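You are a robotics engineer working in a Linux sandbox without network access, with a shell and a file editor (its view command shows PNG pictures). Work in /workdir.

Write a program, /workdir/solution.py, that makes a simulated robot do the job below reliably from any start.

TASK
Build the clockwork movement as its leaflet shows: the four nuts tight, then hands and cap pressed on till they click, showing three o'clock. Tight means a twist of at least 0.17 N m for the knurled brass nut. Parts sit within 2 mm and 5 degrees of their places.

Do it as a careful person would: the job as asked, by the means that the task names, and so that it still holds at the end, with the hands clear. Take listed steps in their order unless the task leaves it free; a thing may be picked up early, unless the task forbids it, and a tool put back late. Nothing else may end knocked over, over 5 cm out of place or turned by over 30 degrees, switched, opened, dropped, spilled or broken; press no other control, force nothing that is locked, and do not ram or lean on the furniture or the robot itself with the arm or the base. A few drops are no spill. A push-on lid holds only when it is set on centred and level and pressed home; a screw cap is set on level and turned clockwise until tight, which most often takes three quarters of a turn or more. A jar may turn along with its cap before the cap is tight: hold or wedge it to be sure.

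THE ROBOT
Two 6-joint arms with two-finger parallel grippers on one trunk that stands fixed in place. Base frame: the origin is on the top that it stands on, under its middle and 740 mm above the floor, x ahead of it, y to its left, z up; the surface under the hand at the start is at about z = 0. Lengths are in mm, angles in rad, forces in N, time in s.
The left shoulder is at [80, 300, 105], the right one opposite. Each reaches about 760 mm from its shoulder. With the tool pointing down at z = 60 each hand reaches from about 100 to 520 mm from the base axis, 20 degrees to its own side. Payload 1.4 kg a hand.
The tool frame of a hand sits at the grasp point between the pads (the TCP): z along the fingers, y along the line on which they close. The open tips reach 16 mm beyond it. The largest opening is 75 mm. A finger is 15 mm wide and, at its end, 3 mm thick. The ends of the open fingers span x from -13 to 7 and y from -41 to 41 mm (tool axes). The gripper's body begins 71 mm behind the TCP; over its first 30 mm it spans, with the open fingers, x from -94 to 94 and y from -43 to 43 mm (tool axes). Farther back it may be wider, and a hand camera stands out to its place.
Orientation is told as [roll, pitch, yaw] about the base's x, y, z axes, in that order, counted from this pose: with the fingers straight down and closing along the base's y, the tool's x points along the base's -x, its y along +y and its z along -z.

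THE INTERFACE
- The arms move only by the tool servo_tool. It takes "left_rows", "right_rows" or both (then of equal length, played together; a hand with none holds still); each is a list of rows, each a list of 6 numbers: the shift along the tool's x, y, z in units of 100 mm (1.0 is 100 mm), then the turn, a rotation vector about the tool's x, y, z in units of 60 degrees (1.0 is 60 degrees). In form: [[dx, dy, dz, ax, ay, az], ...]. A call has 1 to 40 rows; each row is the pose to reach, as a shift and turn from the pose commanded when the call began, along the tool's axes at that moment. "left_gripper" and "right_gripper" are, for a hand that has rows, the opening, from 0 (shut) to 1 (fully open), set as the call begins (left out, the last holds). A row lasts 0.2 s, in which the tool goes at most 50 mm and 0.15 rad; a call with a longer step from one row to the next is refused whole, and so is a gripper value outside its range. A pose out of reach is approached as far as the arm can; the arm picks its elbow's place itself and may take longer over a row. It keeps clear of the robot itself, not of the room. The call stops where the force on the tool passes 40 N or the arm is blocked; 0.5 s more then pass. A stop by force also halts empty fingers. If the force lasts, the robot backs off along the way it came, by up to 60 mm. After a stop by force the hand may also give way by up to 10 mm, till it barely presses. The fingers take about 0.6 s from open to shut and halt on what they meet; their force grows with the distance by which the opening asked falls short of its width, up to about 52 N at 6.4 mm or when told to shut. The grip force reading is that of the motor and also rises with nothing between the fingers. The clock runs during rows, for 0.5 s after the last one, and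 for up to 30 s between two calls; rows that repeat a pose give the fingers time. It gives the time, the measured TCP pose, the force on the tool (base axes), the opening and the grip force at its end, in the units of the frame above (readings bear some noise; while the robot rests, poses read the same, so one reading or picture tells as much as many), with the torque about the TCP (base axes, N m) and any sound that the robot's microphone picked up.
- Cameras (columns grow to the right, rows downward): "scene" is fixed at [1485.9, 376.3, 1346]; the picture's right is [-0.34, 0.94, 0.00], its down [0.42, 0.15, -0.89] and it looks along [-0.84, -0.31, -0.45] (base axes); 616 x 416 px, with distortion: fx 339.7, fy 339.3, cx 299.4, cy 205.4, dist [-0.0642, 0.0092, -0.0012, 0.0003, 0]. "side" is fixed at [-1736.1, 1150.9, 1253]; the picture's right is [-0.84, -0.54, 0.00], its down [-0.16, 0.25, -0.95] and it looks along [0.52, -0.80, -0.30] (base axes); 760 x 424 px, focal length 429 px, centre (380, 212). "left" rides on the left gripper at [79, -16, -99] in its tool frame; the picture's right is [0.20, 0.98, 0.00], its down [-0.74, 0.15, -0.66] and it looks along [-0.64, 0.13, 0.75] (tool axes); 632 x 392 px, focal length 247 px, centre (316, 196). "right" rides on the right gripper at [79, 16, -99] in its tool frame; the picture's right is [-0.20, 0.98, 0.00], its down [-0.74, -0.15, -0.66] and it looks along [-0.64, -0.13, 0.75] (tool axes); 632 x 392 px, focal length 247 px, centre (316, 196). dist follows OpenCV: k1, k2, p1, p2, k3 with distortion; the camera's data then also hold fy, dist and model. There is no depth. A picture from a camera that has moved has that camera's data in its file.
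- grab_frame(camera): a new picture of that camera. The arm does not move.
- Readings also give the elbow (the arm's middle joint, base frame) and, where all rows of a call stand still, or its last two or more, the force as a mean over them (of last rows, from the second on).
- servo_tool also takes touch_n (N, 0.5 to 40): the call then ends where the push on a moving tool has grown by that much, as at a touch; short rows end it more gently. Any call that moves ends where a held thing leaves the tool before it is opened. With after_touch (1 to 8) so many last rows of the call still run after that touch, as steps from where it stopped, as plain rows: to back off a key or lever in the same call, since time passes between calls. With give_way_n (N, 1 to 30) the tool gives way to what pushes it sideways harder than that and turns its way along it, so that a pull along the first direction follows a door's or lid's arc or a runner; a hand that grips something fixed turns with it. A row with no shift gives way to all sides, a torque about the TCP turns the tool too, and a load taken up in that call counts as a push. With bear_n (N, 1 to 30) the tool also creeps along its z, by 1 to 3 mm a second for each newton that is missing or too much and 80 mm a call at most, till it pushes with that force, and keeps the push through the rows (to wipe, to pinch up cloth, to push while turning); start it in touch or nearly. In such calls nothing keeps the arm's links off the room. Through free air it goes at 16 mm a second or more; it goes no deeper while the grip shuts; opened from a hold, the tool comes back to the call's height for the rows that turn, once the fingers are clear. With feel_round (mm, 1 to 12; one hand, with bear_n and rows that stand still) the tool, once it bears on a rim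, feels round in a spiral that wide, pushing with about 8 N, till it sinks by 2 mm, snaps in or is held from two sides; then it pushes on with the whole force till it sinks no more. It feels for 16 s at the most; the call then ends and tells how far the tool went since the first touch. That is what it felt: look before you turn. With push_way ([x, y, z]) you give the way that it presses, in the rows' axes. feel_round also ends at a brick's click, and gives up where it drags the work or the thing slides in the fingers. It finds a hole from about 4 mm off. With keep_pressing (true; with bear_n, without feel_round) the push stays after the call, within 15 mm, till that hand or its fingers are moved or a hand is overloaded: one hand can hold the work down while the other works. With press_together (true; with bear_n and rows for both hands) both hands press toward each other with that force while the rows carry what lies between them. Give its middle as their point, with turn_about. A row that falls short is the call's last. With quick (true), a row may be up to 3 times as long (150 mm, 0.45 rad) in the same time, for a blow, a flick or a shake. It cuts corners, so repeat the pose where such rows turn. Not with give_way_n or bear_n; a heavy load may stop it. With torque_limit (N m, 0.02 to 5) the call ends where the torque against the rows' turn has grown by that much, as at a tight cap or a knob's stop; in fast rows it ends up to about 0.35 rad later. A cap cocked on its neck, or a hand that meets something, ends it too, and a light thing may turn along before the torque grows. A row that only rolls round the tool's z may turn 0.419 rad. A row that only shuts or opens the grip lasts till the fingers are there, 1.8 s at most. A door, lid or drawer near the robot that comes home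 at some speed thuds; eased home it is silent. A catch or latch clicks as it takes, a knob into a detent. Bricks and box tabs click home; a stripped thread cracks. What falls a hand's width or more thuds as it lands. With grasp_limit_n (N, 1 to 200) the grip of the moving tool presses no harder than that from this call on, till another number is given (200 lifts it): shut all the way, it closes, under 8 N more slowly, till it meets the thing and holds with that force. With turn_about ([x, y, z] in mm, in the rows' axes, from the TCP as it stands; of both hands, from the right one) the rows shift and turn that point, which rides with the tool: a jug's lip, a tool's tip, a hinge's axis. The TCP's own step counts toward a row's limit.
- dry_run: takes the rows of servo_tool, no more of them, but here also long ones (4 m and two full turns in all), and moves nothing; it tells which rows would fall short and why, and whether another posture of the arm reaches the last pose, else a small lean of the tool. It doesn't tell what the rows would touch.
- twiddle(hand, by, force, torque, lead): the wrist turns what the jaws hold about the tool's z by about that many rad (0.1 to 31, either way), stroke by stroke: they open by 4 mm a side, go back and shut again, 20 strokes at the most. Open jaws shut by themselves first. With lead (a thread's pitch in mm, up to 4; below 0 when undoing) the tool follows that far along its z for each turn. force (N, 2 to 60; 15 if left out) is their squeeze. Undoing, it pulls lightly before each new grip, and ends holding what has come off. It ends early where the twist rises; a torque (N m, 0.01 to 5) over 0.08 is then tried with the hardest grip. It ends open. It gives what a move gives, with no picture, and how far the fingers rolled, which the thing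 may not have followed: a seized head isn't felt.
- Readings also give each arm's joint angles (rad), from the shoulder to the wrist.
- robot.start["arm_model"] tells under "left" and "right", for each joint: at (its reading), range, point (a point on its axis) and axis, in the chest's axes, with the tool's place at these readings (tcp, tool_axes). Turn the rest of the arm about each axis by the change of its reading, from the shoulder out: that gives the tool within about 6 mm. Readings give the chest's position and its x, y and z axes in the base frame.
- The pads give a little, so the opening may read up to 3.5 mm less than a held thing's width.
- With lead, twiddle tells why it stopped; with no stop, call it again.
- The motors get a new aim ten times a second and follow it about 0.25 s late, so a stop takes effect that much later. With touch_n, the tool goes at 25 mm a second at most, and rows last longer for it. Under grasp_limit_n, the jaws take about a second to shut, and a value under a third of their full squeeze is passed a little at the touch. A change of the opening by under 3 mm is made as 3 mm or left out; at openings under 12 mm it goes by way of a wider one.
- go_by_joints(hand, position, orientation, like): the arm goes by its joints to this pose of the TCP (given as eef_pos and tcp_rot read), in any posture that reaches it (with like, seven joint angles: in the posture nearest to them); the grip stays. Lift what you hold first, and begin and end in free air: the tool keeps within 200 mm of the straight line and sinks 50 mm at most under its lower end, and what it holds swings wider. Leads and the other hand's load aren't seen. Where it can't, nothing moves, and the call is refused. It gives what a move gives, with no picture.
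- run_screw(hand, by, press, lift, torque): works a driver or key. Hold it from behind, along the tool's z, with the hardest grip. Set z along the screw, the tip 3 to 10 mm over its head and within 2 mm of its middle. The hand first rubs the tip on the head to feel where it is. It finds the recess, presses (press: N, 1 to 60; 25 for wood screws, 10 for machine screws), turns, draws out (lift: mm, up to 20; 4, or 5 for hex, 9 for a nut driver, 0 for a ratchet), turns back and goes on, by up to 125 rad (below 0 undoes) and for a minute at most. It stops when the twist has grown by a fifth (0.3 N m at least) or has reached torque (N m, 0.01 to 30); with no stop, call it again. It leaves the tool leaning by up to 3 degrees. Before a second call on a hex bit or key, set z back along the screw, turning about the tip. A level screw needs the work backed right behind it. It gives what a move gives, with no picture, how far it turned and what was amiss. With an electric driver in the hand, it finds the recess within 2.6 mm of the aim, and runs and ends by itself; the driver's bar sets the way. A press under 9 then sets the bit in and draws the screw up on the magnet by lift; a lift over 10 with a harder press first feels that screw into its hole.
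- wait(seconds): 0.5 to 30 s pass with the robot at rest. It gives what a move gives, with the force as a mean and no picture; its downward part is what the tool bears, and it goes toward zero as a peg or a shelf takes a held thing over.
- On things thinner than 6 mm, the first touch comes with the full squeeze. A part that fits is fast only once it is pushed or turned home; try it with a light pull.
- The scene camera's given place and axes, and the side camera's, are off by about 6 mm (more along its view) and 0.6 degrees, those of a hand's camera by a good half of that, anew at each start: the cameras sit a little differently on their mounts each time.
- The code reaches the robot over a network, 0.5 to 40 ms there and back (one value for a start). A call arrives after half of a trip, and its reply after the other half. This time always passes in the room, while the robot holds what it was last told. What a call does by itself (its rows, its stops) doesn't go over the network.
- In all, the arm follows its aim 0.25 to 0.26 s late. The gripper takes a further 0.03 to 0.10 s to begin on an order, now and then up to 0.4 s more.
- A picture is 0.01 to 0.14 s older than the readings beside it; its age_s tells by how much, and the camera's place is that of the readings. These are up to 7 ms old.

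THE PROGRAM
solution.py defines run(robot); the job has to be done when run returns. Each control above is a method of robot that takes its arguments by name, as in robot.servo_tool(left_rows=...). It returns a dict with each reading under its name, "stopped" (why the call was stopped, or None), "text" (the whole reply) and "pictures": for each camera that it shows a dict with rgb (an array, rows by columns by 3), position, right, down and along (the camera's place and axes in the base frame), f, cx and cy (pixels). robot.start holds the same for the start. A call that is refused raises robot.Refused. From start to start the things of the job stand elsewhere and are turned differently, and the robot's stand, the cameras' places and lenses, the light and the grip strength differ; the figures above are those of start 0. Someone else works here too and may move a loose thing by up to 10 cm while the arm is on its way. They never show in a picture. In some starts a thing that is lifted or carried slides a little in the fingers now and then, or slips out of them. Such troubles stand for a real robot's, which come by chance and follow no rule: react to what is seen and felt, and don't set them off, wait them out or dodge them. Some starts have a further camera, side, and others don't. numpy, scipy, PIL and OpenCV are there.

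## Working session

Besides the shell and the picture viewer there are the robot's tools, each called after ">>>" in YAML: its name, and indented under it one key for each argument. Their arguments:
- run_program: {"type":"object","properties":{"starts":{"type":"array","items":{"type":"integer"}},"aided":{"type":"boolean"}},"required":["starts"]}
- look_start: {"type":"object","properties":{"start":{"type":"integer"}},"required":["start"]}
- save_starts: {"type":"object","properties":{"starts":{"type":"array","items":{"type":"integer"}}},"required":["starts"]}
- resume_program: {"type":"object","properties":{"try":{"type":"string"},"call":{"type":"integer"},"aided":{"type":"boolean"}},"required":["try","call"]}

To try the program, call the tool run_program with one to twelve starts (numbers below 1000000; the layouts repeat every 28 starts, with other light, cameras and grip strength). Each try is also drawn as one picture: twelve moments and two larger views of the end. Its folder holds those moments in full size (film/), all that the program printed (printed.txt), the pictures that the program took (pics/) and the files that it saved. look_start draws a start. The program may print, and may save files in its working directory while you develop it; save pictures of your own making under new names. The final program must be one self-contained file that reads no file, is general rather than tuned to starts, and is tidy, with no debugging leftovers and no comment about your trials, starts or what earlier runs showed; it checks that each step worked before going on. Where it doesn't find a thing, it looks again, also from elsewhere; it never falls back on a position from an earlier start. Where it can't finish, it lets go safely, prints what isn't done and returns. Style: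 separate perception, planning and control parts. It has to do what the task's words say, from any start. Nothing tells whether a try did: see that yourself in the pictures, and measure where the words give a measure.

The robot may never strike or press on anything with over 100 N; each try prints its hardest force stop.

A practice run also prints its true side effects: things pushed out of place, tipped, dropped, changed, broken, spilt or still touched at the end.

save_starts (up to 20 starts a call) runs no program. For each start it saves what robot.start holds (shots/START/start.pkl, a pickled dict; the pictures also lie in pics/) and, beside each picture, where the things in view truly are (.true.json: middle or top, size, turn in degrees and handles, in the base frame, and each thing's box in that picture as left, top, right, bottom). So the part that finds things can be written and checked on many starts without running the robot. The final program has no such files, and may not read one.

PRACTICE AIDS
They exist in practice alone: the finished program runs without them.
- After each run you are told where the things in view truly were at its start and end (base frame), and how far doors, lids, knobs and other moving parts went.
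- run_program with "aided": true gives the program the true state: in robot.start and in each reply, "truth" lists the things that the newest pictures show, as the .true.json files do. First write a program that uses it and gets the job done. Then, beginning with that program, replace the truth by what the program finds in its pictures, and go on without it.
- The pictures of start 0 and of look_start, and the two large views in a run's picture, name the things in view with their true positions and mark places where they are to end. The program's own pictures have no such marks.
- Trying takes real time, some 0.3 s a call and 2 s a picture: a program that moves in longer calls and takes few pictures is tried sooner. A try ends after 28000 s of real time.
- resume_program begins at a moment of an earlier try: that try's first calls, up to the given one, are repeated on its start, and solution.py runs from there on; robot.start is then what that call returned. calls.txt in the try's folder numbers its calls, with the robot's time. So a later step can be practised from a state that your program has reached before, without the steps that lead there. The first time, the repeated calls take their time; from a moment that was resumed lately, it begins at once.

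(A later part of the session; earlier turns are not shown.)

```bash
cd /workdir/dev; ls; wc -l src/*; cat src/60_job*
```

```text
armerr.py
cams4.pkl
cams4.py
cams4_raw.pkl
dry.py
fing0.py
fing1.py
fing2.py
fixframe.py
g1.py
g2.py
g3.py
geom_bp.py
hook.py
kin.py
leaf.py
leaflet.png
lg.sh
lib0.py
lib1.py
mk.sh
mont.py
ortho.py
parfit.py
pl.py
plan_survey.py
sec.sh
sfm.py
sfm4.pkl
showlog.py
src
src_old1
src_old2
src_old3
sum.sh
t1.py
t10.py
t11.py
t12.py
t13.py
t14.py
t15.py
t16.py
t17.py
t18.py
t19.py
t2.py
t20.py
t21.py
t22.py
t23.py
t3.py
t4.py
t5.py
t6.py
t7.py
t8.py
t9.py
use.py
x1.py
x2.py
x3.py
x4.py
x5.py
x_job.py
x_survey.py
   92 src/00_head.py
  142 src/10_shape.py
  201 src/15_parts.py
  226 src/20_fit.py
   80 src/30_arm.py
  154 src/35_world.py
  234 src/40_scene.py
  316 src/45_plan.py
  204 src/50_hand.py
  460 src/60_job.py
 2109 total
# =============================================================================
# Control: the job
# =============================================================================

TIGHT_TWIST = 0.25


class Job:
    """Works through the leaflet, one part after the other."""

    def __init__(self, robot):
        self.robot, self.belief = robot, Belief()
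        self.hands = [Hand(robot, side, self.belief) for side in ("left", "right")]
        self.scene = Scene(self.belief)
        self.planner = Planner(self.scene, self.hands)
        self.plate, self.steps = self.scene.plate, leaflet()
        self.busy = None

    # ------------------------------------------------------------------ moving

    def go(self, hand, posture, opening=None):
        """Takes a hand to a posture, after the other one has made room. Tells whether it could."""
        if hand is not self.busy:
            self.park()
        routes = self.planner.routes(hand, posture, hand.opening if opening is None else opening)
        route = next(filter(hand.is_clear, islice(routes, 8)), None)
        if route:
            self.busy = hand
            hand.follow(route, opening=opening)
            hand.take_up_sag(0.7)
        return bool(route)

    def park(self):
        if self.busy and not self.go(self.busy, PARK):
            raise Mishap("an arm finds no way back")
        self.busy = None

    def travel(self, hand, target, opening=None):
        posture, margin = hand.solve(target)
        if margin < 0 or not self.go(hand, posture, opening):
            raise Mishap("the arm cannot get there")
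        log("    travel", self.robot.n, "spare %.1f" % self.planner.spare, tw(twist_between(target, hand.tool.frame)))  #D

    # ------------------------------------------------------------------ looking

    def look(self, hand, needed=(), sought=()):
        """Measures the parts in a new picture. Returns the needed ones that it lacks."""
        shot, scene, seen = hand.shoot(), self.scene, []
        note_before(self, shot)  #D
        msg = []  #D
        if hand.held:
            hand.held.loosen(spread(0.5, 0.01))
        for part in sorted(scene.known, key=lambda part: -part.kind.radius):
            if part in needed or scene.in_view(shot, part) > 0.3:
                if scene.observe(shot, part, most_surprise=16 if part is hand.held else 45):
                    seen.append(part)
                msg.append("%s%s %.2f/%d/%.0f" % ("" if part in seen else "!!", short(part), part.last[0].support, part.last[0].count, part.last[1]))  #D
        seen += [part.parent for part in seen if part.kind in (FRONT_PLATE, DIAL)]
        lacking = [part for part in needed
                   if part not in seen and not scene.observe_near(shot, part)]
        msg += ["NEAR %s %s %.2f" % (short(part), part not in lacking, part.last[0].support) for part in needed if part not in seen]  #D
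        for part in sought:
            if not part.sightings:
                scene.search(shot, part)
                if part.sightings: msg.append("+%s %.2f" % (short(part), max(t[2].support for t in scene.trials)))  #D
        note_look(self, shot, msg, any(part not in seen for part in needed) or bool(sought))  #D
        return lacking

    def survey(self):
        """Calibrates both cameras and looks over the table for the whole kit."""
        for hand in self.hands:
            self.scene.calibrate_mount(Shot(hand, self.robot.start["pictures"][hand.side]))
        for hand in self.hands:
            hand.follow([RAISED])
            for k, posture in enumerate(LOOKOUTS[hand.side]):
                hand.follow([np.array(posture)], opening=0)
                kinds = (TRAIN * (self.plate.sightings > 0) if hand.side == "left"
                         else [FRONT_PLATE, DIAL] + SMALL_PARTS * (k > 0))
                self.look(hand, sought=[part for part in self.scene.parts
                                        if part.kind in (BACK_PLATE, *kinds)])
            hand.follow([PARK])
        log('missing', [p.kind.name for p in self.scene.parts if not p.sightings])  #D
        self.find(self.scene.parts)
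        if not self.plate.sightings:
            raise Mishap("the back plate is nowhere to be seen")
        self.planner.fence_off_leaflet()

    def find(self, parts):
        """Looks for those parts that are missing, from all lookouts and then from beside them."""
        missing = [part for part in parts if not part.sightings]
        side = "left" if missing and missing[0].kind in (BACK_PLATE, *TRAIN) else "right"
        for change in (0, (0.25, 0.1, 0, -0.1, 0, 0.3), (-0.25, 0.15, -0.1, 0, 0.1, -0.3)):
            for hand in sorted(self.hands, key=lambda hand: hand.side != side):
                for posture in LOOKOUTS[hand.side]:
                    if all(part.sightings for part in missing):
                        return
                    if self.go(hand, np.add(posture, change), 0):
                        self.look(hand, sought=missing)

    def look_at_plate(self, hand, *parts):
        if self.plate in self.look(hand, [self.plate, *parts]):
            self.scene.forget(self.plate)
            raise Mishap("the back plate is not where it was")

    def look_with_load(self, grip):
        if grip.base:
            self.look_at_plate(grip.hand, grip.part)
        else:
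            self.look(grip.hand, [grip.part])

    # ------------------------------------------------------------------ taking and placing

    def plan(self, step):
        loose = [part for part in self.scene.of_kind(step.kind) if part.parent is None]
        self.find(loose)
        loose = [part for part in loose if part.sightings]
        if not loose:
            raise Impasse(f"the {step.kind.name} is nowhere to be seen")
        step.grip = grip = self.planner.choose_grip(step, loose)
        if grip is None:
            raise Impasse(f"the {step.kind.name} is out of reach")
        step.tried.append((grip.hand, grip.part.frame @ grip.tool))
        log(step.kind.name, grip.note, grip.part.frame[:3, 3].round())  #D

    def take(self, step):
        """Closes the fingers on a part, after a look whether it is still there."""
        grip = step.grip
        hand, part, expected = grip.hand, grip.part, grip.part.frame
        self.travel(hand, shifted(expected @ grip.tool, Z * step.lift), step.width + JAW_PLAY)
        if self.look(hand, [part]) and part.parent is None:
            self.scene.forget(part)
            self.look(hand, sought=[part])
        if not part.sightings or np.linalg.norm(twist_between(expected, part.frame)[:3]) > 12:
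            raise Mishap("it is not where it was")
        if not hand.is_clear([hand.solve(part.frame @ grip.tool, hand.posture)[0]]):
            raise Mishap("the arm cannot get down to it")
        hand.settle(shifted(part.frame @ grip.tool, Z * (step.lift - 8)), tolerance=1.0)
        hand.rise(8 - step.lift, 6)
        above = hand.tool.frame[2, 3] - (part.frame @ grip.tool)[2, 3]
        log("    at grip", tw(twist_between(part.frame @ grip.tool, hand.tool.frame)))  #D
        if above > 5:
            raise Mishap("something is in the fingers' way")
        if above > 0.8:
            hand.rise(-above, 3)
        hand.grip(0)
        hand.sounds.clear()
        log("    width", hand.opening, tw(twist_between(part.frame @ grip.tool, hand.tool.frame)))  #D
        if abs(hand.opening - step.width) > 2.8:
            raise Mishap("the fingers did not close on it")
        if part.parent is None:
            grip.origin = part.frame
        part.hand_over(hand.tool, spread(1.0, (0.02, 0.02, 0.1)))
        hand.held = part

    def fetch(self, step):
        self.plan(step)
        self.take(step)
        step.grip.hand.rise(step.lift, 6)
        self.look(step.grip.hand, [step.grip.part])

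    def stir(self, grip, level, reach):
        """Circles and rocks a part that bears on something, so that it may find its hole."""
        hand, yaw = grip.hand, 2 * reach / max(grip.part.kind.radius, 30)
        hand.sweep([shifted(grip.over_place(max(level - 5, -4), yaw * np.sin(2 * phase)),
                            np.r_[polar(reach, phase), 0]) for phase in np.linspace(0, 2 * np.pi, 25)])
        hand.line_to(shifted(hand.tool.frame, -4 * Z), 3)
        report(self, "stirred", grip)  #D

    def enter(self, grip, entry, slack):
        """Brings a held part over the tips of its pins and a little way down them."""
        hand, passed = grip.hand, max(entry - 5, slack)
        self.travel(hand, grip.over_place(entry + 12))
        for reach in (0, 0, 1.5, 2.5, 3.5):
            self.look_with_load(grip)
            hand.settle(grip.over_place(entry + 4), grip.part.local[:3, 3])
            hand.rise(-13, 3)
            report(self, "gate", grip)  #D
            if reach and grip.offset()[2] > passed:
                self.stir(grip, grip.offset()[2], reach)
            if grip.offset()[2] <= passed:
                return
            if grip.base and abs(entry - grip.offset()[2]) < 6:
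                self.scene.feel(grip.part, grip.base, entry - grip.offset()[2])
            hand.rise(14)
        raise Mishap("it does not go on its pin")

    def lower(self, grip, slack):
        """Slides a held part down to its place, stirring it where it sticks."""
        hand = grip.hand
        for reach in (1.0, 2.0, 3.5, None):
            if grip.offset()[2] > 8:
                hand.rise(4 - grip.offset()[2], 5, touch_n=10)
            hand.line_to(shifted(hand.goal, Z * (max(-grip.offset()[2] - 4, -8)
                                                 + hand.tool.frame[2, 3] - hand.goal[2, 3])), 3)
            report(self, "lowered", grip)  #D
            if grip.offset()[2] < slack or hand.clicked:
                return
            if reach:
                hand.line_to(grip.over_place(grip.offset()[2] + 3), 4)
                self.look_with_load(grip)
                self.stir(grip, grip.offset()[2] - 3, reach)
        raise Mishap("it sticks on its way down")

    def seat(self, step):
        """Takes a part down its pins, rightly turned, and presses it on if it is to click."""
        grip, hand = step.grip, step.grip.hand
        for tries_left in (3, 2, 1, 0):
            self.lower(grip, step.slack)
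            self.look_with_load(grip)
            report(self, "seated", grip)  #D
            height, yaw = grip.offset()[[2, 5]]
            true = height < step.slack + 0.5 and (step.kind not in AIMED or abs(yaw) < 0.025)
            if true or not tries_left or hand.clicked:
                break
            hand.settle(grip.over_place(height + 2), grip.part.local[:3, 3], 1.5)
        if step.kind in PRESSED:
            if not hand.clicked:
                hand.press(grip.part.local[:3, 3], 28, 6)
            step.fast = hand.clicked

    def let_go(self, step, grip):
        hand, part = grip.hand, grip.part
        grip.tool = inverse(part.local)
        part.hand_over(grip.base, spread(0.7, (0.01, 0.01, 0.06)))
        hand.held = None
        hand.grip(step.width + JAW_PLAY - 2)
        hand.rise(max(step.entry - 15, 22) if grip.base else step.lift)
        if self.look(hand, [part]):
            hand.follow([raised(hand, hand.posture, 25)], 12)
            self.look(hand, [part])
        report(self, "released", grip)  #D

    def fit(self, step):
        """Carries a held part to the back plate and sets it in its place."""
        grip = step.grip
        self.enter(grip, step.entry, step.slack)
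        for gate in step.gates[1:]:
            level = gate - grip.seat[2, 3]
            grip.hand.line_to(grip.over_place(level + 4), 5, touch_n=10)
            self.look_with_load(grip)
            grip.hand.line_to(grip.over_place(level + 3), 3)
        self.seat(step)
        self.let_go(step, grip)

    def set_down(self, step, seat):
        """Puts a held part on the table, or back on what it waited on."""
        grip = replace(step.grip, base=None, seat=seat)
        self.enter(grip, step.lift - 8, 4.0)
        self.lower(grip, 4.0)
        self.let_go(step, grip)

    def refit(self, step):
        """Takes hold of a part on its pins once more. One that has clicked is pulled off."""
        grip, hand = step.grip, step.grip.hand
        self.take(step)
        step.refits += 1
        if step.fast:
            hand.press(grip.part.local[:3, 3], -32, 5)
            if hand.heard("pop"):
                step.fast = False
                hand.sounds.clear()
                hand.line_to(grip.over_place(step.entry + 12), 4)
                return
            hand.line_to(grip.over_place(0), 3)
        else:
            self.seat(step)
        self.let_go(step, grip)

    def recover(self, step):
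        """Gets the busy hand clear of things after a mishap. It keeps what it still holds."""
        hand, grip = self.busy, step.grip
        if hand is None:
            return
        if hand.held is None:
            hand.grip(max(hand.opening, step.width) + 8)
            hand.follow([raised(hand, hand.posture, 35)], 12)
            return
        offset = grip.offset()
        on_pins = grip.base and np.linalg.norm(offset[:2]) < 8 and offset[2] < step.entry + 8
        hand.grip(0)
        if hand.opening < step.width - 4:
            self.look_for_fallen(step, on_pins)
        elif on_pins:
            hand.rise(step.entry + 11 - offset[2], 6)

    def look_for_fallen(self, step, on_pins):
        """A part has left the fingers. It may have slid down its pins; else it is sought anew."""
        grip, hand, part = step.grip, step.grip.hand, step.grip.part
        hand.held = None
        self.scene.forget(part)
        hand.follow([raised(hand, hand.posture, 35)], 12, opening=step.width + JAW_PLAY)
        if on_pins:
            part.reset(grip.base, grip.seat, spread((0.5, 0.5, 2), (0.01, 0.01, 0.2)))
            if self.look(hand, [part]):
                self.scene.forget(part)

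    # ------------------------------------------------------------------ making fast

    def tighten(self, step):
        """Runs a nut down stroke by stroke till a second, slow stroke proves it tight."""
        nut, opening = step.grip.part, 36.0

        def axis(height=0.0):
            return carry(self.plate.frame, (*step.grip.seat[:2, 3], NUT_GRIP_LEVEL + height))

        def heading():
            return middle + wrap(yaw_of(hand.goal @ pose(rotation=TOOL_DOWN)) - middle)

        def arc(start, end, pace, sink=0.0):
            shares = np.linspace(0, 1, 2 + int(abs(end - start) / pace))[1:]
            return [tool_pose(axis(-sink * share), start + (end - start) * share, tilt)
                    for share in shares]

        def stroke(start, end, pace):
            """Tells whether the twist ended the stroke, and how far it went."""
            hand.sweep(arc(heading(), start, 0.14), 2, opening=opening)
            free = hand.sweep(arc(start, end, pace, 1.0), 3, opening=0, torque_limit=TIGHT_TWIST)
            log("    stroke", self.robot.n, free, "%.2f" % (start - heading()), "tip", (carry(hand.tool.frame, (4 * np.sin(tilt) - 1, 0, TIP)) - axis()).round(1), hand.reading("contact_force"), hand.reading("moment"), hand.opening)  #D
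            if abs(hand.opening - step.width) > 2.8:
                raise Mishap("the fingers lost hold of it")
            return not free, start - heading()

        hand, headings, tilt = self.planner.choose_stroke(nut, axis(), opening)
        if len(headings) < 5:
            raise Impasse("a nut's stud is out of reach")
        first, middle, last = headings[0], headings.mean(), headings[-1]
        log("  tighten", hand.side, "stroke %.2f tilt %.2f" % (first - last, tilt))  #D
        self.travel(hand, tool_pose(axis(24), middle, tilt), opening)
        self.look_at_plate(hand)
        hand.settle(tool_pose(axis(16), middle, tilt), tolerance=1.0)
        hand.rise(-16, 6)
        turned, tight = 0.0, False
        while turned < 55 and not tight:
            resisted, angle = stroke(first, last, 0.14)
            turned += max(angle, 0.5)
            if resisted:
                resisted, angle = stroke(middle, max(middle - 0.6, last), 0.03)
                tight = resisted and angle < 0.2
        hand.grip(opening)
        hand.line_to(tool_pose(axis(22), heading(), tilt))
        step.grip.seat = flat(*step.grip.seat[:2, 3], NUT_TIGHT)
        nut.reset(self.plate, step.grip.seat, spread((0.5, 0.5, 2.5), 0.01))
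        self.look(hand, [nut])
        step.fast = tight and step.grip.offset()[2] < 2.5
        log("    nut at", nut.local[:3, 3], "turned %.1f" % turned, step.fast)  #D

    def press_from_above(self, step):
        """Presses a hand's hub, with the arbor between the fingertips, or the cap's top."""
        part = step.grip.part
        opening, top = (0.0, 12.0) if step.kind is CAP else (7.5, 8.0)

        def point(height):
            return carry(self.plate.frame, Z * (part.local[2, 3] + top + height))

        hand, headings, tilt = self.planner.choose_stroke(part, point(20), opening)
        if not len(headings):
            raise Impasse(f"the {part.kind.name} is out of reach")
        heading, clear = headings.mean(), max(ARBOR_TOP + 3 - part.local[2, 3] - top, 4)
        self.travel(hand, tool_pose(point(clear + 10), heading, tilt), opening)
        self.look_at_plate(hand)
        hand.settle(tool_pose(point(clear), heading, tilt))
        hand.sounds.clear()
        hand.rise(-clear - 2, 3)
        hand.press((0, 0, TIP), 32, 8)
        hand.rise(clear + 18, 6)
        part.loosen(spread((0.2, 0.2, 2), 0.03))
        self.look(hand, [part])
        step.fast = hand.clicked or step.grip.offset()[2] < 0.8
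        report(self, "pressed", step.grip)  #D

    # ------------------------------------------------------------------ the leaflet

    def fault(self, step):
        """What is still wrong with a step, or None."""
        if step.grip is None or step.grip.part.parent is not self.plate:
            return "not fitted"
        offset = step.grip.offset()
        if step.kind is NUT:
            return None if step.fast else "not tight"
        most_turn, most_height = (0.055, 2.2) if step.refits < 2 else (0.087, 3.5)
        if step.kind in AIMED and abs(offset[5]) > most_turn:
            return "turned"
        if step.kind in PRESSED:
            return None if step.fast else "not pressed home"
        return "not down" if offset[2] > most_height else None

    def advance(self, step, carried):
        """Does the next thing that a step needs. A part that would not go on is gripped anew."""
        self.find([self.plate])
        if not self.plate.sightings:
            raise Impasse("the back plate is nowhere to be seen")
        fault = self.fault(step)
        if fault == "not tight":
            self.tighten(step)
        elif fault == "not pressed home":
            self.press_from_above(step)
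        elif fault != "not fitted":
            self.refit(step)
        elif not (step.grip and step.grip.hand.held):
            self.fetch(step)
        elif step.grip.base is None:
            self.set_down(step, step.grip.seat)
        elif carried > 2:
            self.set_down(step, step.grip.origin)
        else:
            self.fit(step)

    def carry_out(self, step):
        carried, attempts = 0, Counter()
        while fault := self.fault(step):
            attempts[fault] += 1
            if attempts[fault] > (30 if fault == "not fitted" else 6):
                raise Impasse(f"the {step.kind.name} is still {fault}")
            carried = carried + 1 if step.grip and step.grip.hand.held else 0
            try:
                try:
                    self.advance(step, carried)
                except Mishap as mishap:
                    print(f"{step.kind.name}: {mishap}")
                    log("MISHAP", self.robot.n, step.kind.name, mishap); save_state(self, "m%d" % self.robot.n)  #D
                    self.recover(step)
            except Mishap as mishap:
                print(f"{step.kind.name}, while getting clear: {mishap}")
                log("MISHAP2", self.robot.n, mishap)  #D

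    def withdraw(self):
        """Puts back what is still held, or else lowers it till it rests, and gets clear."""
        hand = self.busy
        for step in self.steps:
            if hand and step.grip and step.grip.part is hand.held:
                with suppress(Mishap):
                    self.set_down(step, step.grip.origin)
        if hand and hand.held:
            with suppress(Mishap):
                hand.rise(-hand.held.frame[2, 3], 5, touch_n=8)
            hand.held = None
            with suppress(Mishap):
                hand.grip(hand.opening + JAW_PLAY)
                hand.rise(40)
        with suppress(Mishap):
            self.park()

    def build(self):
        try:
            self.survey()
            for step in self.steps:
                self.carry_out(step)
                save_state(self, "s%d" % self.steps.index(step))  #D
        except (Mishap, Impasse) as trouble:
            print(f"Giving up: {trouble}.")
            log("Impasse", trouble)  #D
        finally:
            self.withdraw()
        undone = [f"{step.kind.name} {self.fault(step)}" for step in self.steps if self.fault(step)]
        print(f"Not done: {', '.join(undone)}." if undone else "The movement is built.")
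        log("FINISHED", undone)  #D


def run(robot):
    Job(robot).build()
```

```bash
cd /workdir/dev; cat src/00_head* src/35_world* src/40_scene*
```

```text
"""Builds the clockwork movement with two soft arms and their hand cameras.

Perception fits edge models of the parts to the hand cameras' pictures and, from the
same fits, learns how far each arm truly is from its readings. Planning picks grips
and paths that the arms can reach. Control moves in closed loop and seats each part
by feel. Lengths are in mm, angles in rad, forces in N; poses are 4 x 4 matrices.
"""
from collections import Counter
from contextlib import suppress
from dataclasses import dataclass, field, replace
from functools import lru_cache
from itertools import islice

import cv2
import numpy as np
from scipy.spatial import ConvexHull
from scipy.spatial.transform import Rotation

# =============================================================================
# Geometry
# =============================================================================

X, Y, Z = np.eye(3)
TOOL_DOWN = np.diag([-1.0, 1.0, -1.0])


def unit(v):
    return v / np.maximum(np.linalg.norm(v, axis=-1, keepdims=True), 1e-12)


def skew(v):
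    return np.array([[0, -v[2], v[1]], [v[2], 0, -v[0]], [-v[1], v[0], 0]])


def turn(rotvec):
    angle = np.linalg.norm(rotvec)
    k = skew(rotvec / max(angle, 1e-12))
    return np.eye(3) + np.sin(angle) * k + (1 - np.cos(angle)) * k @ k


def rotvec(matrix):
    return cv2.Rodrigues(np.ascontiguousarray(matrix))[0].ravel()


def wrap(angle, period=2 * np.pi):
    return (angle + period / 2) % period - period / 2


def pose(position=(0, 0, 0), rotation=np.eye(3)):
    result = np.eye(4)
    result[:3, :3], result[:3, 3] = rotation, position
    return result


def flat(x, y, z, yaw=0.0):
    return pose((x, y, z), turn(Z * yaw))


def inverse(frame):
    return pose(-frame[:3, :3].T @ frame[:3, 3], frame[:3, :3].T)


def carry(frame, points):
    return np.asarray(points, float) @ frame[:3, :3].T + frame[:3, 3]


def nudged(frame, twist):
    """The pose shifted by twist[:3] and turned about its own origin by twist[3:]."""
    return pose(frame[:3, 3] + twist[:3], turn(twist[3:]) @ frame[:3, :3])


def shifted(frame, shift):
    return pose(frame[:3, 3] + shift, frame[:3, :3])


def twist_between(start, end):
    return np.r_[end[:3, 3] - start[:3, 3], rotvec(end[:3, :3] @ start[:3, :3].T)]


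def yaw_of(frame):
    return np.arctan2(frame[1, 0] - frame[0, 1], frame[0, 0] + frame[1, 1])


def tilt_of(frame):
    return np.arccos(np.clip(frame[2, 2], -1, 1))


def spread(shift, angle):
    """Covariance of a twist from its standard deviations (one or three of each)."""
    return np.diag(np.r_[np.broadcast_to(shift, 3), np.broadcast_to(angle, 3)] ** 2)


# =============================================================================
# Perception: one estimate of the arms' errors and the parts' poses (a Kalman filter)
# =============================================================================

def transport(origin, point):
    """Turns a twist about one point into the same twist about another."""
    matrix = np.eye(6)
    matrix[:3, 3:] = -skew(point - origin)
    return matrix


def axes_of(frame):
    return np.kron(np.eye(2), frame[:3, :3])


class Belief:
    """The joint covariance of all that is estimated; each owner has a slice of it."""

    def __init__(self):
        self.covariance = np.zeros((0, 0))
        self.owners = []

    def enrol(self, owner, covariance):
        size = len(self.covariance)
        owner.slot = slice(size, size + len(covariance))
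        self.covariance = np.pad(self.covariance, (0, len(covariance)))
        self.covariance[owner.slot, owner.slot] = covariance
        self.owners.append(owner)

    def blank(self):
        return np.zeros((6, len(self.covariance)))

    def doubt(self, slopes):
        return slopes @ self.covariance @ slopes.T

    def redefine(self, slot, slopes, noise):
        """The errors in a slot become this mix of the present errors, plus noise."""
        rows, own = slopes @ self.covariance, self.doubt(slopes) + noise
        self.covariance[slot], self.covariance[:, slot] = rows, rows.T
        self.covariance[slot, slot] = own

    def loosen(self, owner, noise):
        self.covariance[owner.slot, owner.slot] += noise

    def learn(self, slopes, information, pull):
        """Takes in a measured twist, given as its information and information * twist."""
        reach = self.covariance @ slopes.T
        gain = reach @ np.linalg.inv(np.eye(6) + information @ slopes @ reach)
        change = gain @ pull
        self.covariance -= gain @ information @ reach.T
        self.covariance = (self.covariance + self.covariance.T) / 2
        for owner in self.owners:
            owner.correct(change[owner.slot])
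        return change


class Tool:
    """Where a tool truly is. Each joint has an offset, sags under load and wanders."""

    OFFSET = np.full(6, 0.03)
    SAG = np.radians([0, 0.04, 0.06, 0.4, 0.75, 0.3])
    SAG_DOUBT = np.radians([0.001, 0.04, 0.04, 0.25, 0.4, 0.5])
    WANDER = np.array([1.6, 1.2, 1.4, 2.0, 2.0, 2.5]) * 1e-3
    parent = None

    def __init__(self, belief, linkage):
        self.belief, self.linkage = belief, linkage
        self.errors = np.r_[np.zeros(6), self.SAG, np.zeros(6)]
        self.joints = linkage.at.copy()
        self.loads = linkage.loads(self.joints)
        belief.enrol(self, np.diag(np.r_[self.OFFSET, self.SAG_DOUBT, self.WANDER] ** 2))

    def correct(self, change):
        self.errors += change

    def deviation(self, loads):
        return self.errors[:6] + self.errors[6:12] * loads + self.errors[12:]

    def follow(self, joints):
        """Takes a new reading; the wander is forgotten with the way that was gone."""
        kept = np.exp(-0.02 - np.linalg.norm(joints - self.joints) / 0.6)
        self.joints, self.loads = joints, self.linkage.loads(joints)
        slot, slopes = slice(self.slot.stop - 6, self.slot.stop), self.belief.blank()
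        slopes[:, slot] = kept * np.eye(6)
        self.errors[12:] *= kept
        self.belief.redefine(slot, slopes, np.diag((1 - kept ** 2) * self.WANDER ** 2))

    def true_joints(self):
        return self.joints + self.deviation(self.loads)

    def as_read(self, true_joints):
        return true_joints - self.deviation(self.linkage.loads(true_joints))

    @property
    def frame(self):
        return self.linkage.tool_at(self.true_joints())

    def slopes(self):
        motion, slopes = self.linkage.motion(self.true_joints())[1], self.belief.blank()
        slopes[:, self.slot] = np.c_[motion, motion * self.loads, motion]
        return slopes


class Body:
    """A part or a camera: on the table (no parent), on a tool or on another part."""

    def __init__(self, belief, kind, local, covariance, parent=None):
        self.belief, self.kind, self.local, self.parent = belief, kind, local, parent
        self.sightings, self.lost = 0, False
        belief.enrol(self, covariance)

    def correct(self, change):
        self.local = nudged(self.local, change)

    @property
    def frame(self):
        return self.parent.frame @ self.local if self.parent else self.local

    def slopes(self):
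        if self.parent is None:
            slopes = self.belief.blank()
            slopes[:, self.slot] = np.eye(6)
            return slopes
        base = self.parent.frame
        slopes = transport(base[:3, 3], (base @ self.local)[:3, 3]) @ self.parent.slopes()
        slopes[:, self.slot] += axes_of(base)
        return slopes

    def hand_over(self, parent, noise):
        """From now on it moves with another parent; the noise is in the room's axes."""
        frame, slopes, axes = self.frame, self.slopes(), np.eye(6)
        if parent:
            slopes, axes = relative_slopes(self, parent), axes_of(parent.frame).T
        self.parent, self.local = parent, inverse(parent.frame) @ frame if parent else frame
        self.belief.redefine(self.slot, axes @ slopes, axes @ noise @ axes.T)

    def reset(self, parent, local, covariance):
        self.parent, self.local = parent, local
        self.belief.redefine(self.slot, self.belief.blank(), covariance)

    def state(self):
        return self.parent, self.local, self.belief.covariance.copy()

    def restore(self, state):
        self.parent, self.local, self.belief.covariance = state

    def loosen(self, noise):
        axes = axes_of(self.parent.frame).T if self.parent else np.eye(6)
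        self.belief.loosen(self, axes @ noise @ axes.T)


def relative_slopes(body, other):
    """How the errors move a body as seen from another."""
    return body.slopes() - transport(other.frame[:3, 3], body.frame[:3, 3]) @ other.slopes()
# =============================================================================
# Perception: finding and following the parts
# =============================================================================

WORK_AREA = np.array([[60.0, -420.0], [560.0, 470.0]])
GRID = 1.5


class Shot:
    """A picture from a hand that has not moved since."""

    def __init__(self, hand, data):
        self.hand, self.picture, self.opening = hand, Picture(data), hand.opening
        self.mask_gripper()

    def paint(self, mask, points):
        seen = carry(inverse(self.hand.camera.frame), points)
        pixels = self.picture.project(seen[seen[:, 2] > 8]).clip(-3000, 3000)
        if len(pixels) > 2:
            cv2.fillConvexPoly(mask, cv2.convexHull(np.rint(pixels).astype(np.int32)), 1)

    def mask_gripper(self):
        mask = np.zeros_like(self.picture.blind)
        for hull in gripper_hulls(self.opening):
            self.paint(mask, carry(self.hand.tool.frame, hull))
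        self.picture.blind = cv2.dilate(mask, np.ones((5, 5)))


def colour_map(picture, colour):
    """How much each pixel looks like brass, blued steel or white enamel, from 0 to 1."""
    rgb = picture.rgb.astype(np.float32) + 4
    red, green, blue = np.moveaxis(rgb / rgb.sum(-1, keepdims=True), -1, 0)
    if colour == "brass":
        return np.clip((green - blue - 0.11) / 0.14, 0, 1)
    if colour == "blue":
        return np.clip((blue - red + 0.08) / 0.3, 0, 1)
    return np.clip(rgb.min(-1) / 90 - 0.9, 0, 1)


def stencils(kind):
    """For each yaw, the part's face and a band round it, as masks on the grid."""
    half = int((kind.radius + 8) / GRID)
    x, y = np.meshgrid(*[np.arange(-half, half + 1) * GRID] * 2)
    gap = kind.shape.distance(np.stack([x, y, np.full_like(x, kind.face - 0.45)], -1))
    masks = np.float32(gap < 0), np.float32((gap > 2.5) & (gap < 8))
    period = 2 * np.pi / max(kind.symmetry, 1)
    count = int(np.ceil(period * min(kind.radius, 55) / 7)) if kind.symmetry and kind is not DIAL else 1
    for yaw in np.arange(count) * period / count:
        spin = cv2.getRotationMatrix2D((half, half), -np.degrees(yaw), 1)
        yield yaw, [cv2.warpAffine(mask, spin, mask.shape) / mask.sum() for mask in masks]


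def candidates(picture, camera, kind, rest, taken):
    """Likely poses of a part that lies flat at this height, by its colour and outline."""
    area = WORK_AREA
    low = np.maximum(area[0], camera[:2, 3] - 330) - kind.radius
    high = np.minimum(area[1], camera[:2, 3] + 330) + kind.radius
    if np.any(high - low < 2 * kind.radius + 10):
        return []
    x, y = np.meshgrid(np.arange(low[0], high[0], GRID), np.arange(low[1], high[1], GRID))
    points = np.stack([x, y, np.full_like(x, rest + kind.face)], -1)
    seen = carry(inverse(camera), points)
    pixels = picture.project(seen).clip(-9, 9999)
    valid = np.float32(picture.sees(pixels) & (picture.read(taken, pixels) == 0) & (seen[..., 2] > 40))
    colour = picture.read(colour_map(picture, kind.colour), pixels) * valid
    best, yaws = np.zeros(x.shape), np.zeros(x.shape)
    for yaw, masks in stencils(kind):
        (face, face_seen), (band, band_seen) = [
            [cv2.filter2D(image, -1, mask, borderType=cv2.BORDER_CONSTANT) for image in (colour, valid)]
            for mask in masks]
        score = face / (face_seen + 0.02) - band / (band_seen + 0.02)
        score *= (face_seen > 0.7) & (band_seen > 0.55)
        yaws[score > best] = yaw
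        best = np.maximum(best, score)
    best[np.any((points[..., :2] < area[0]) | (points[..., :2] > area[1]), axis=-1)] = 0
    found = []
    while len(found) < 5 and best.max() > 0.25:
        peak = np.unravel_index(best.argmax(), best.shape)
        found.append((best[peak], flat(x[peak], y[peak], rest, yaws[peak])))
        best[np.hypot(x - x[peak], y - y[peak]) < kind.radius + 6] = 0
    return found


class Scene:
    """The parts of the kit and what the hand cameras tell about them."""

    ON_TABLE = spread((40, 40, 0.3), (0.003, 0.003, 0.3))
    NUDGED = spread((6, 6, 1), (0.005, 0.005, 0.12))
    SLID = spread((4, 0.8, 4), (0.03, 0.15, 0.1))    # in the tool's axes

    def __init__(self, belief):
        self.belief = belief
        self.parts = [Body(belief, kind, np.eye(4), np.zeros((6, 6))) for kind in KIT]
        self.plate = self.parts[0]

    def of_kind(self, kind):
        return [part for part in self.parts if part.kind is kind]

    @property
    def known(self):
        return [part for part in self.parts
                if part.sightings and (part.parent is not self.plate or self.plate.sightings)]

    def forget(self, part):
        """A part is no longer where it was thought to be."""
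        part.reset(None, part.frame, self.ON_TABLE)
        part.sightings, part.lost = 0, True

    def calibrate_mount(self, shot):
        """Learns how the camera sits on the gripper from its view of the open fingers."""
        tool, camera = shot.hand.tool, shot.hand.camera
        slopes, shot.picture.blind[:] = relative_slopes(tool, camera), 0
        fit = self.sight(shot, open_fingers_shape(shot.opening), 50, tool.frame,
                         self.belief.doubt(slopes) + spread(1, 0.002), [], 25)
        if fit.support > 0.5:
            self.belief.learn(slopes, fit.information, fit.pull)
        shot.mask_gripper()
        return fit.support > 0.5

    def sight(self, shot, shape, size, frame, search, others, reach):
        camera = shot.hand.camera.frame
        fit = fit_shape(shot.picture, camera, shape, frame, search, others, reach)
        if shape is DIAL.shape and fit.support > 0.4:
            offset, count = turn_of_numerals(shot.picture, camera, fit.frame)
            about_axis = np.r_[0, 0, 0, fit.frame[:3, 2]]
            trust = count / 0.012 ** 2
            fit.information += trust * np.outer(about_axis, about_axis)
            fit.pull += trust * about_axis * (about_axis @ twist_between(frame, fit.frame) + offset)
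        ray = frame[:3, 3] - camera[:3, 3]
        blur = 0.08 + 0.15 * np.linalg.norm(ray) / shot.picture.focal
        noise = spread(blur, blur / size)
        noise[:3, :3] += np.outer(ray, ray) * (blur / size) ** 2
        fit.blur(noise)
        return fit

    def sight_part(self, shot, part, search, reach, kind=None):
        eye, frame = shot.hand.camera.frame[:3, 3], part.frame
        ray, others = frame[:3, 3] - eye, []
        for other in self.known + [other for other in self.parts
                                   if other.parent is part and not part.sightings]:
            other_frame = other.frame
            offset = other_frame[:3, 3] - eye
            aside = np.linalg.norm(offset - np.clip(offset @ ray / (ray @ ray), 0, 1) * ray)
            if other is not part and aside < other.kind.bulk + part.kind.bulk:
                others.append((other.kind.shape, other_frame))
        kind = kind or part.kind
        return self.sight(shot, kind.shape, kind.radius, frame, search, others, reach)

    def in_view(self, shot, part):
        """The share of a part that lies in the picture, near enough to be measured."""
        seen = carry(inverse(shot.hand.camera.frame) @ part.frame, part.kind.skin)
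        near = (seen[:, 2] > 25) & (np.linalg.norm(seen, axis=1) < 300 + part.kind.radius)
        return np.mean(near & shot.picture.sees(shot.picture.project(seen)))

    def observe(self, shot, part, least=0.42, most_surprise=45):
        """Measures a part where it is expected. Tells whether it was there."""
        for _ in range(3):
            slopes = relative_slopes(part, shot.hand.camera)
            doubt = self.belief.doubt(slopes)
            fit = self.sight_part(shot, part, 1.5 * doubt + spread(0.7, 0.004), 14)
            part.last = fit, fit.surprise(doubt)  #D
            if fit.support < least or fit.count < 20 or fit.surprise(doubt) > most_surprise:
                return False
            if self.absorb(part, slopes, fit):
                break
        return True

    def observe_near(self, shot, part):
        """Measures a part that may have been nudged or has slid in the fingers."""
        before = part.state()
        if isinstance(part.parent, Tool):
            self.belief.loosen(part, self.SLID)
        else:
            part.loosen(self.NUDGED)
        if self.observe(shot, part, 0.5, 25):
            return True
        part.restore(before)
        return False

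    def feel(self, part, base, height):
        """Takes in that a held part has met the base's pins, and so is this much higher."""
        self.belief.loosen(part, self.SLID / 8)
        information = np.diag([0, 0, 1.0, 0, 0, 0])
        self.belief.learn(relative_slopes(part, base), information, information[2] * height)

    def absorb(self, part, slopes, fit):
        """Takes a fit in. After a long step the doubt stays, for a second look."""
        covariance = self.belief.covariance.copy()
        twist = slopes @ self.belief.learn(slopes, fit.information, fit.pull)
        part.sightings += 1
        if np.linalg.norm(twist[:3]) < 8 and np.linalg.norm(twist[3:5]) < 0.02:
            return True
        self.belief.covariance = covariance
        return False

    def search(self, shot, part):
        """Looks all over a picture for a part that lies flat. Tells whether it is there."""
        kind, camera, picture = part.kind, shot.hand.camera, shot.picture
        before = part.state()
        taken = np.zeros(picture.blind.shape, np.uint8)
        for other in self.known:
            if part not in (other, other.parent) and other.kind.colour == kind.colour:
                shot.paint(taken, carry(other.frame, other.kind.skin))
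        trials = []
        rests = {kind.rest, 0} if part.lost else {kind.rest}
        for score, frame in sum((candidates(picture, camera.frame, kind, rest, taken)
                                 for rest in rests), []):
            yaws = [0, np.pi] if kind is BACK_PLATE else [0]
            if kind is DIAL:
                yaws = {angle_of_twelve(picture, camera.frame, frame)} - {None}
            for yaw in yaws:
                part.reset(None, frame @ flat(0, 0, 0, yaw), self.ON_TABLE)
                ray = unit(frame[:3, 3] - camera.frame[:3, 3])
                hint = np.zeros((6, 6))
                hint[:3, :3], hint[5, 5] = (np.eye(3) - np.outer(ray, ray)) / 3 ** 2, 1 / 0.07 ** 2
                doubt = self.belief.doubt(relative_slopes(part, camera)) + spread(0.7, 0.004)
                search = np.linalg.inv(np.linalg.inv(doubt) + hint)
                fit = self.sight_part(shot, part, search, 20)
                merit = fit.support + 0.3 * score
                likely = (fit.support + score > 1.02 if kind is CAP
                          else merit > 0.66 and fit.support > 0.45)
                if likely and fit.count >= 40 and not (
                        kind in LOOKALIKES and fit.support
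                        < self.sight_part(shot, part, search, 20, LOOKALIKES[kind]).support):
                    trials.append((merit, part.local, fit))
        self.trials = trials  #D
        if not trials:
            part.restore(before)
            return False
        _, frame, fit = max(trials, key=lambda trial: trial[0])
        part.reset(None, frame, self.ON_TABLE)
        if not self.absorb(part, relative_slopes(part, camera), fit):
            self.observe(shot, part)
        return True
```

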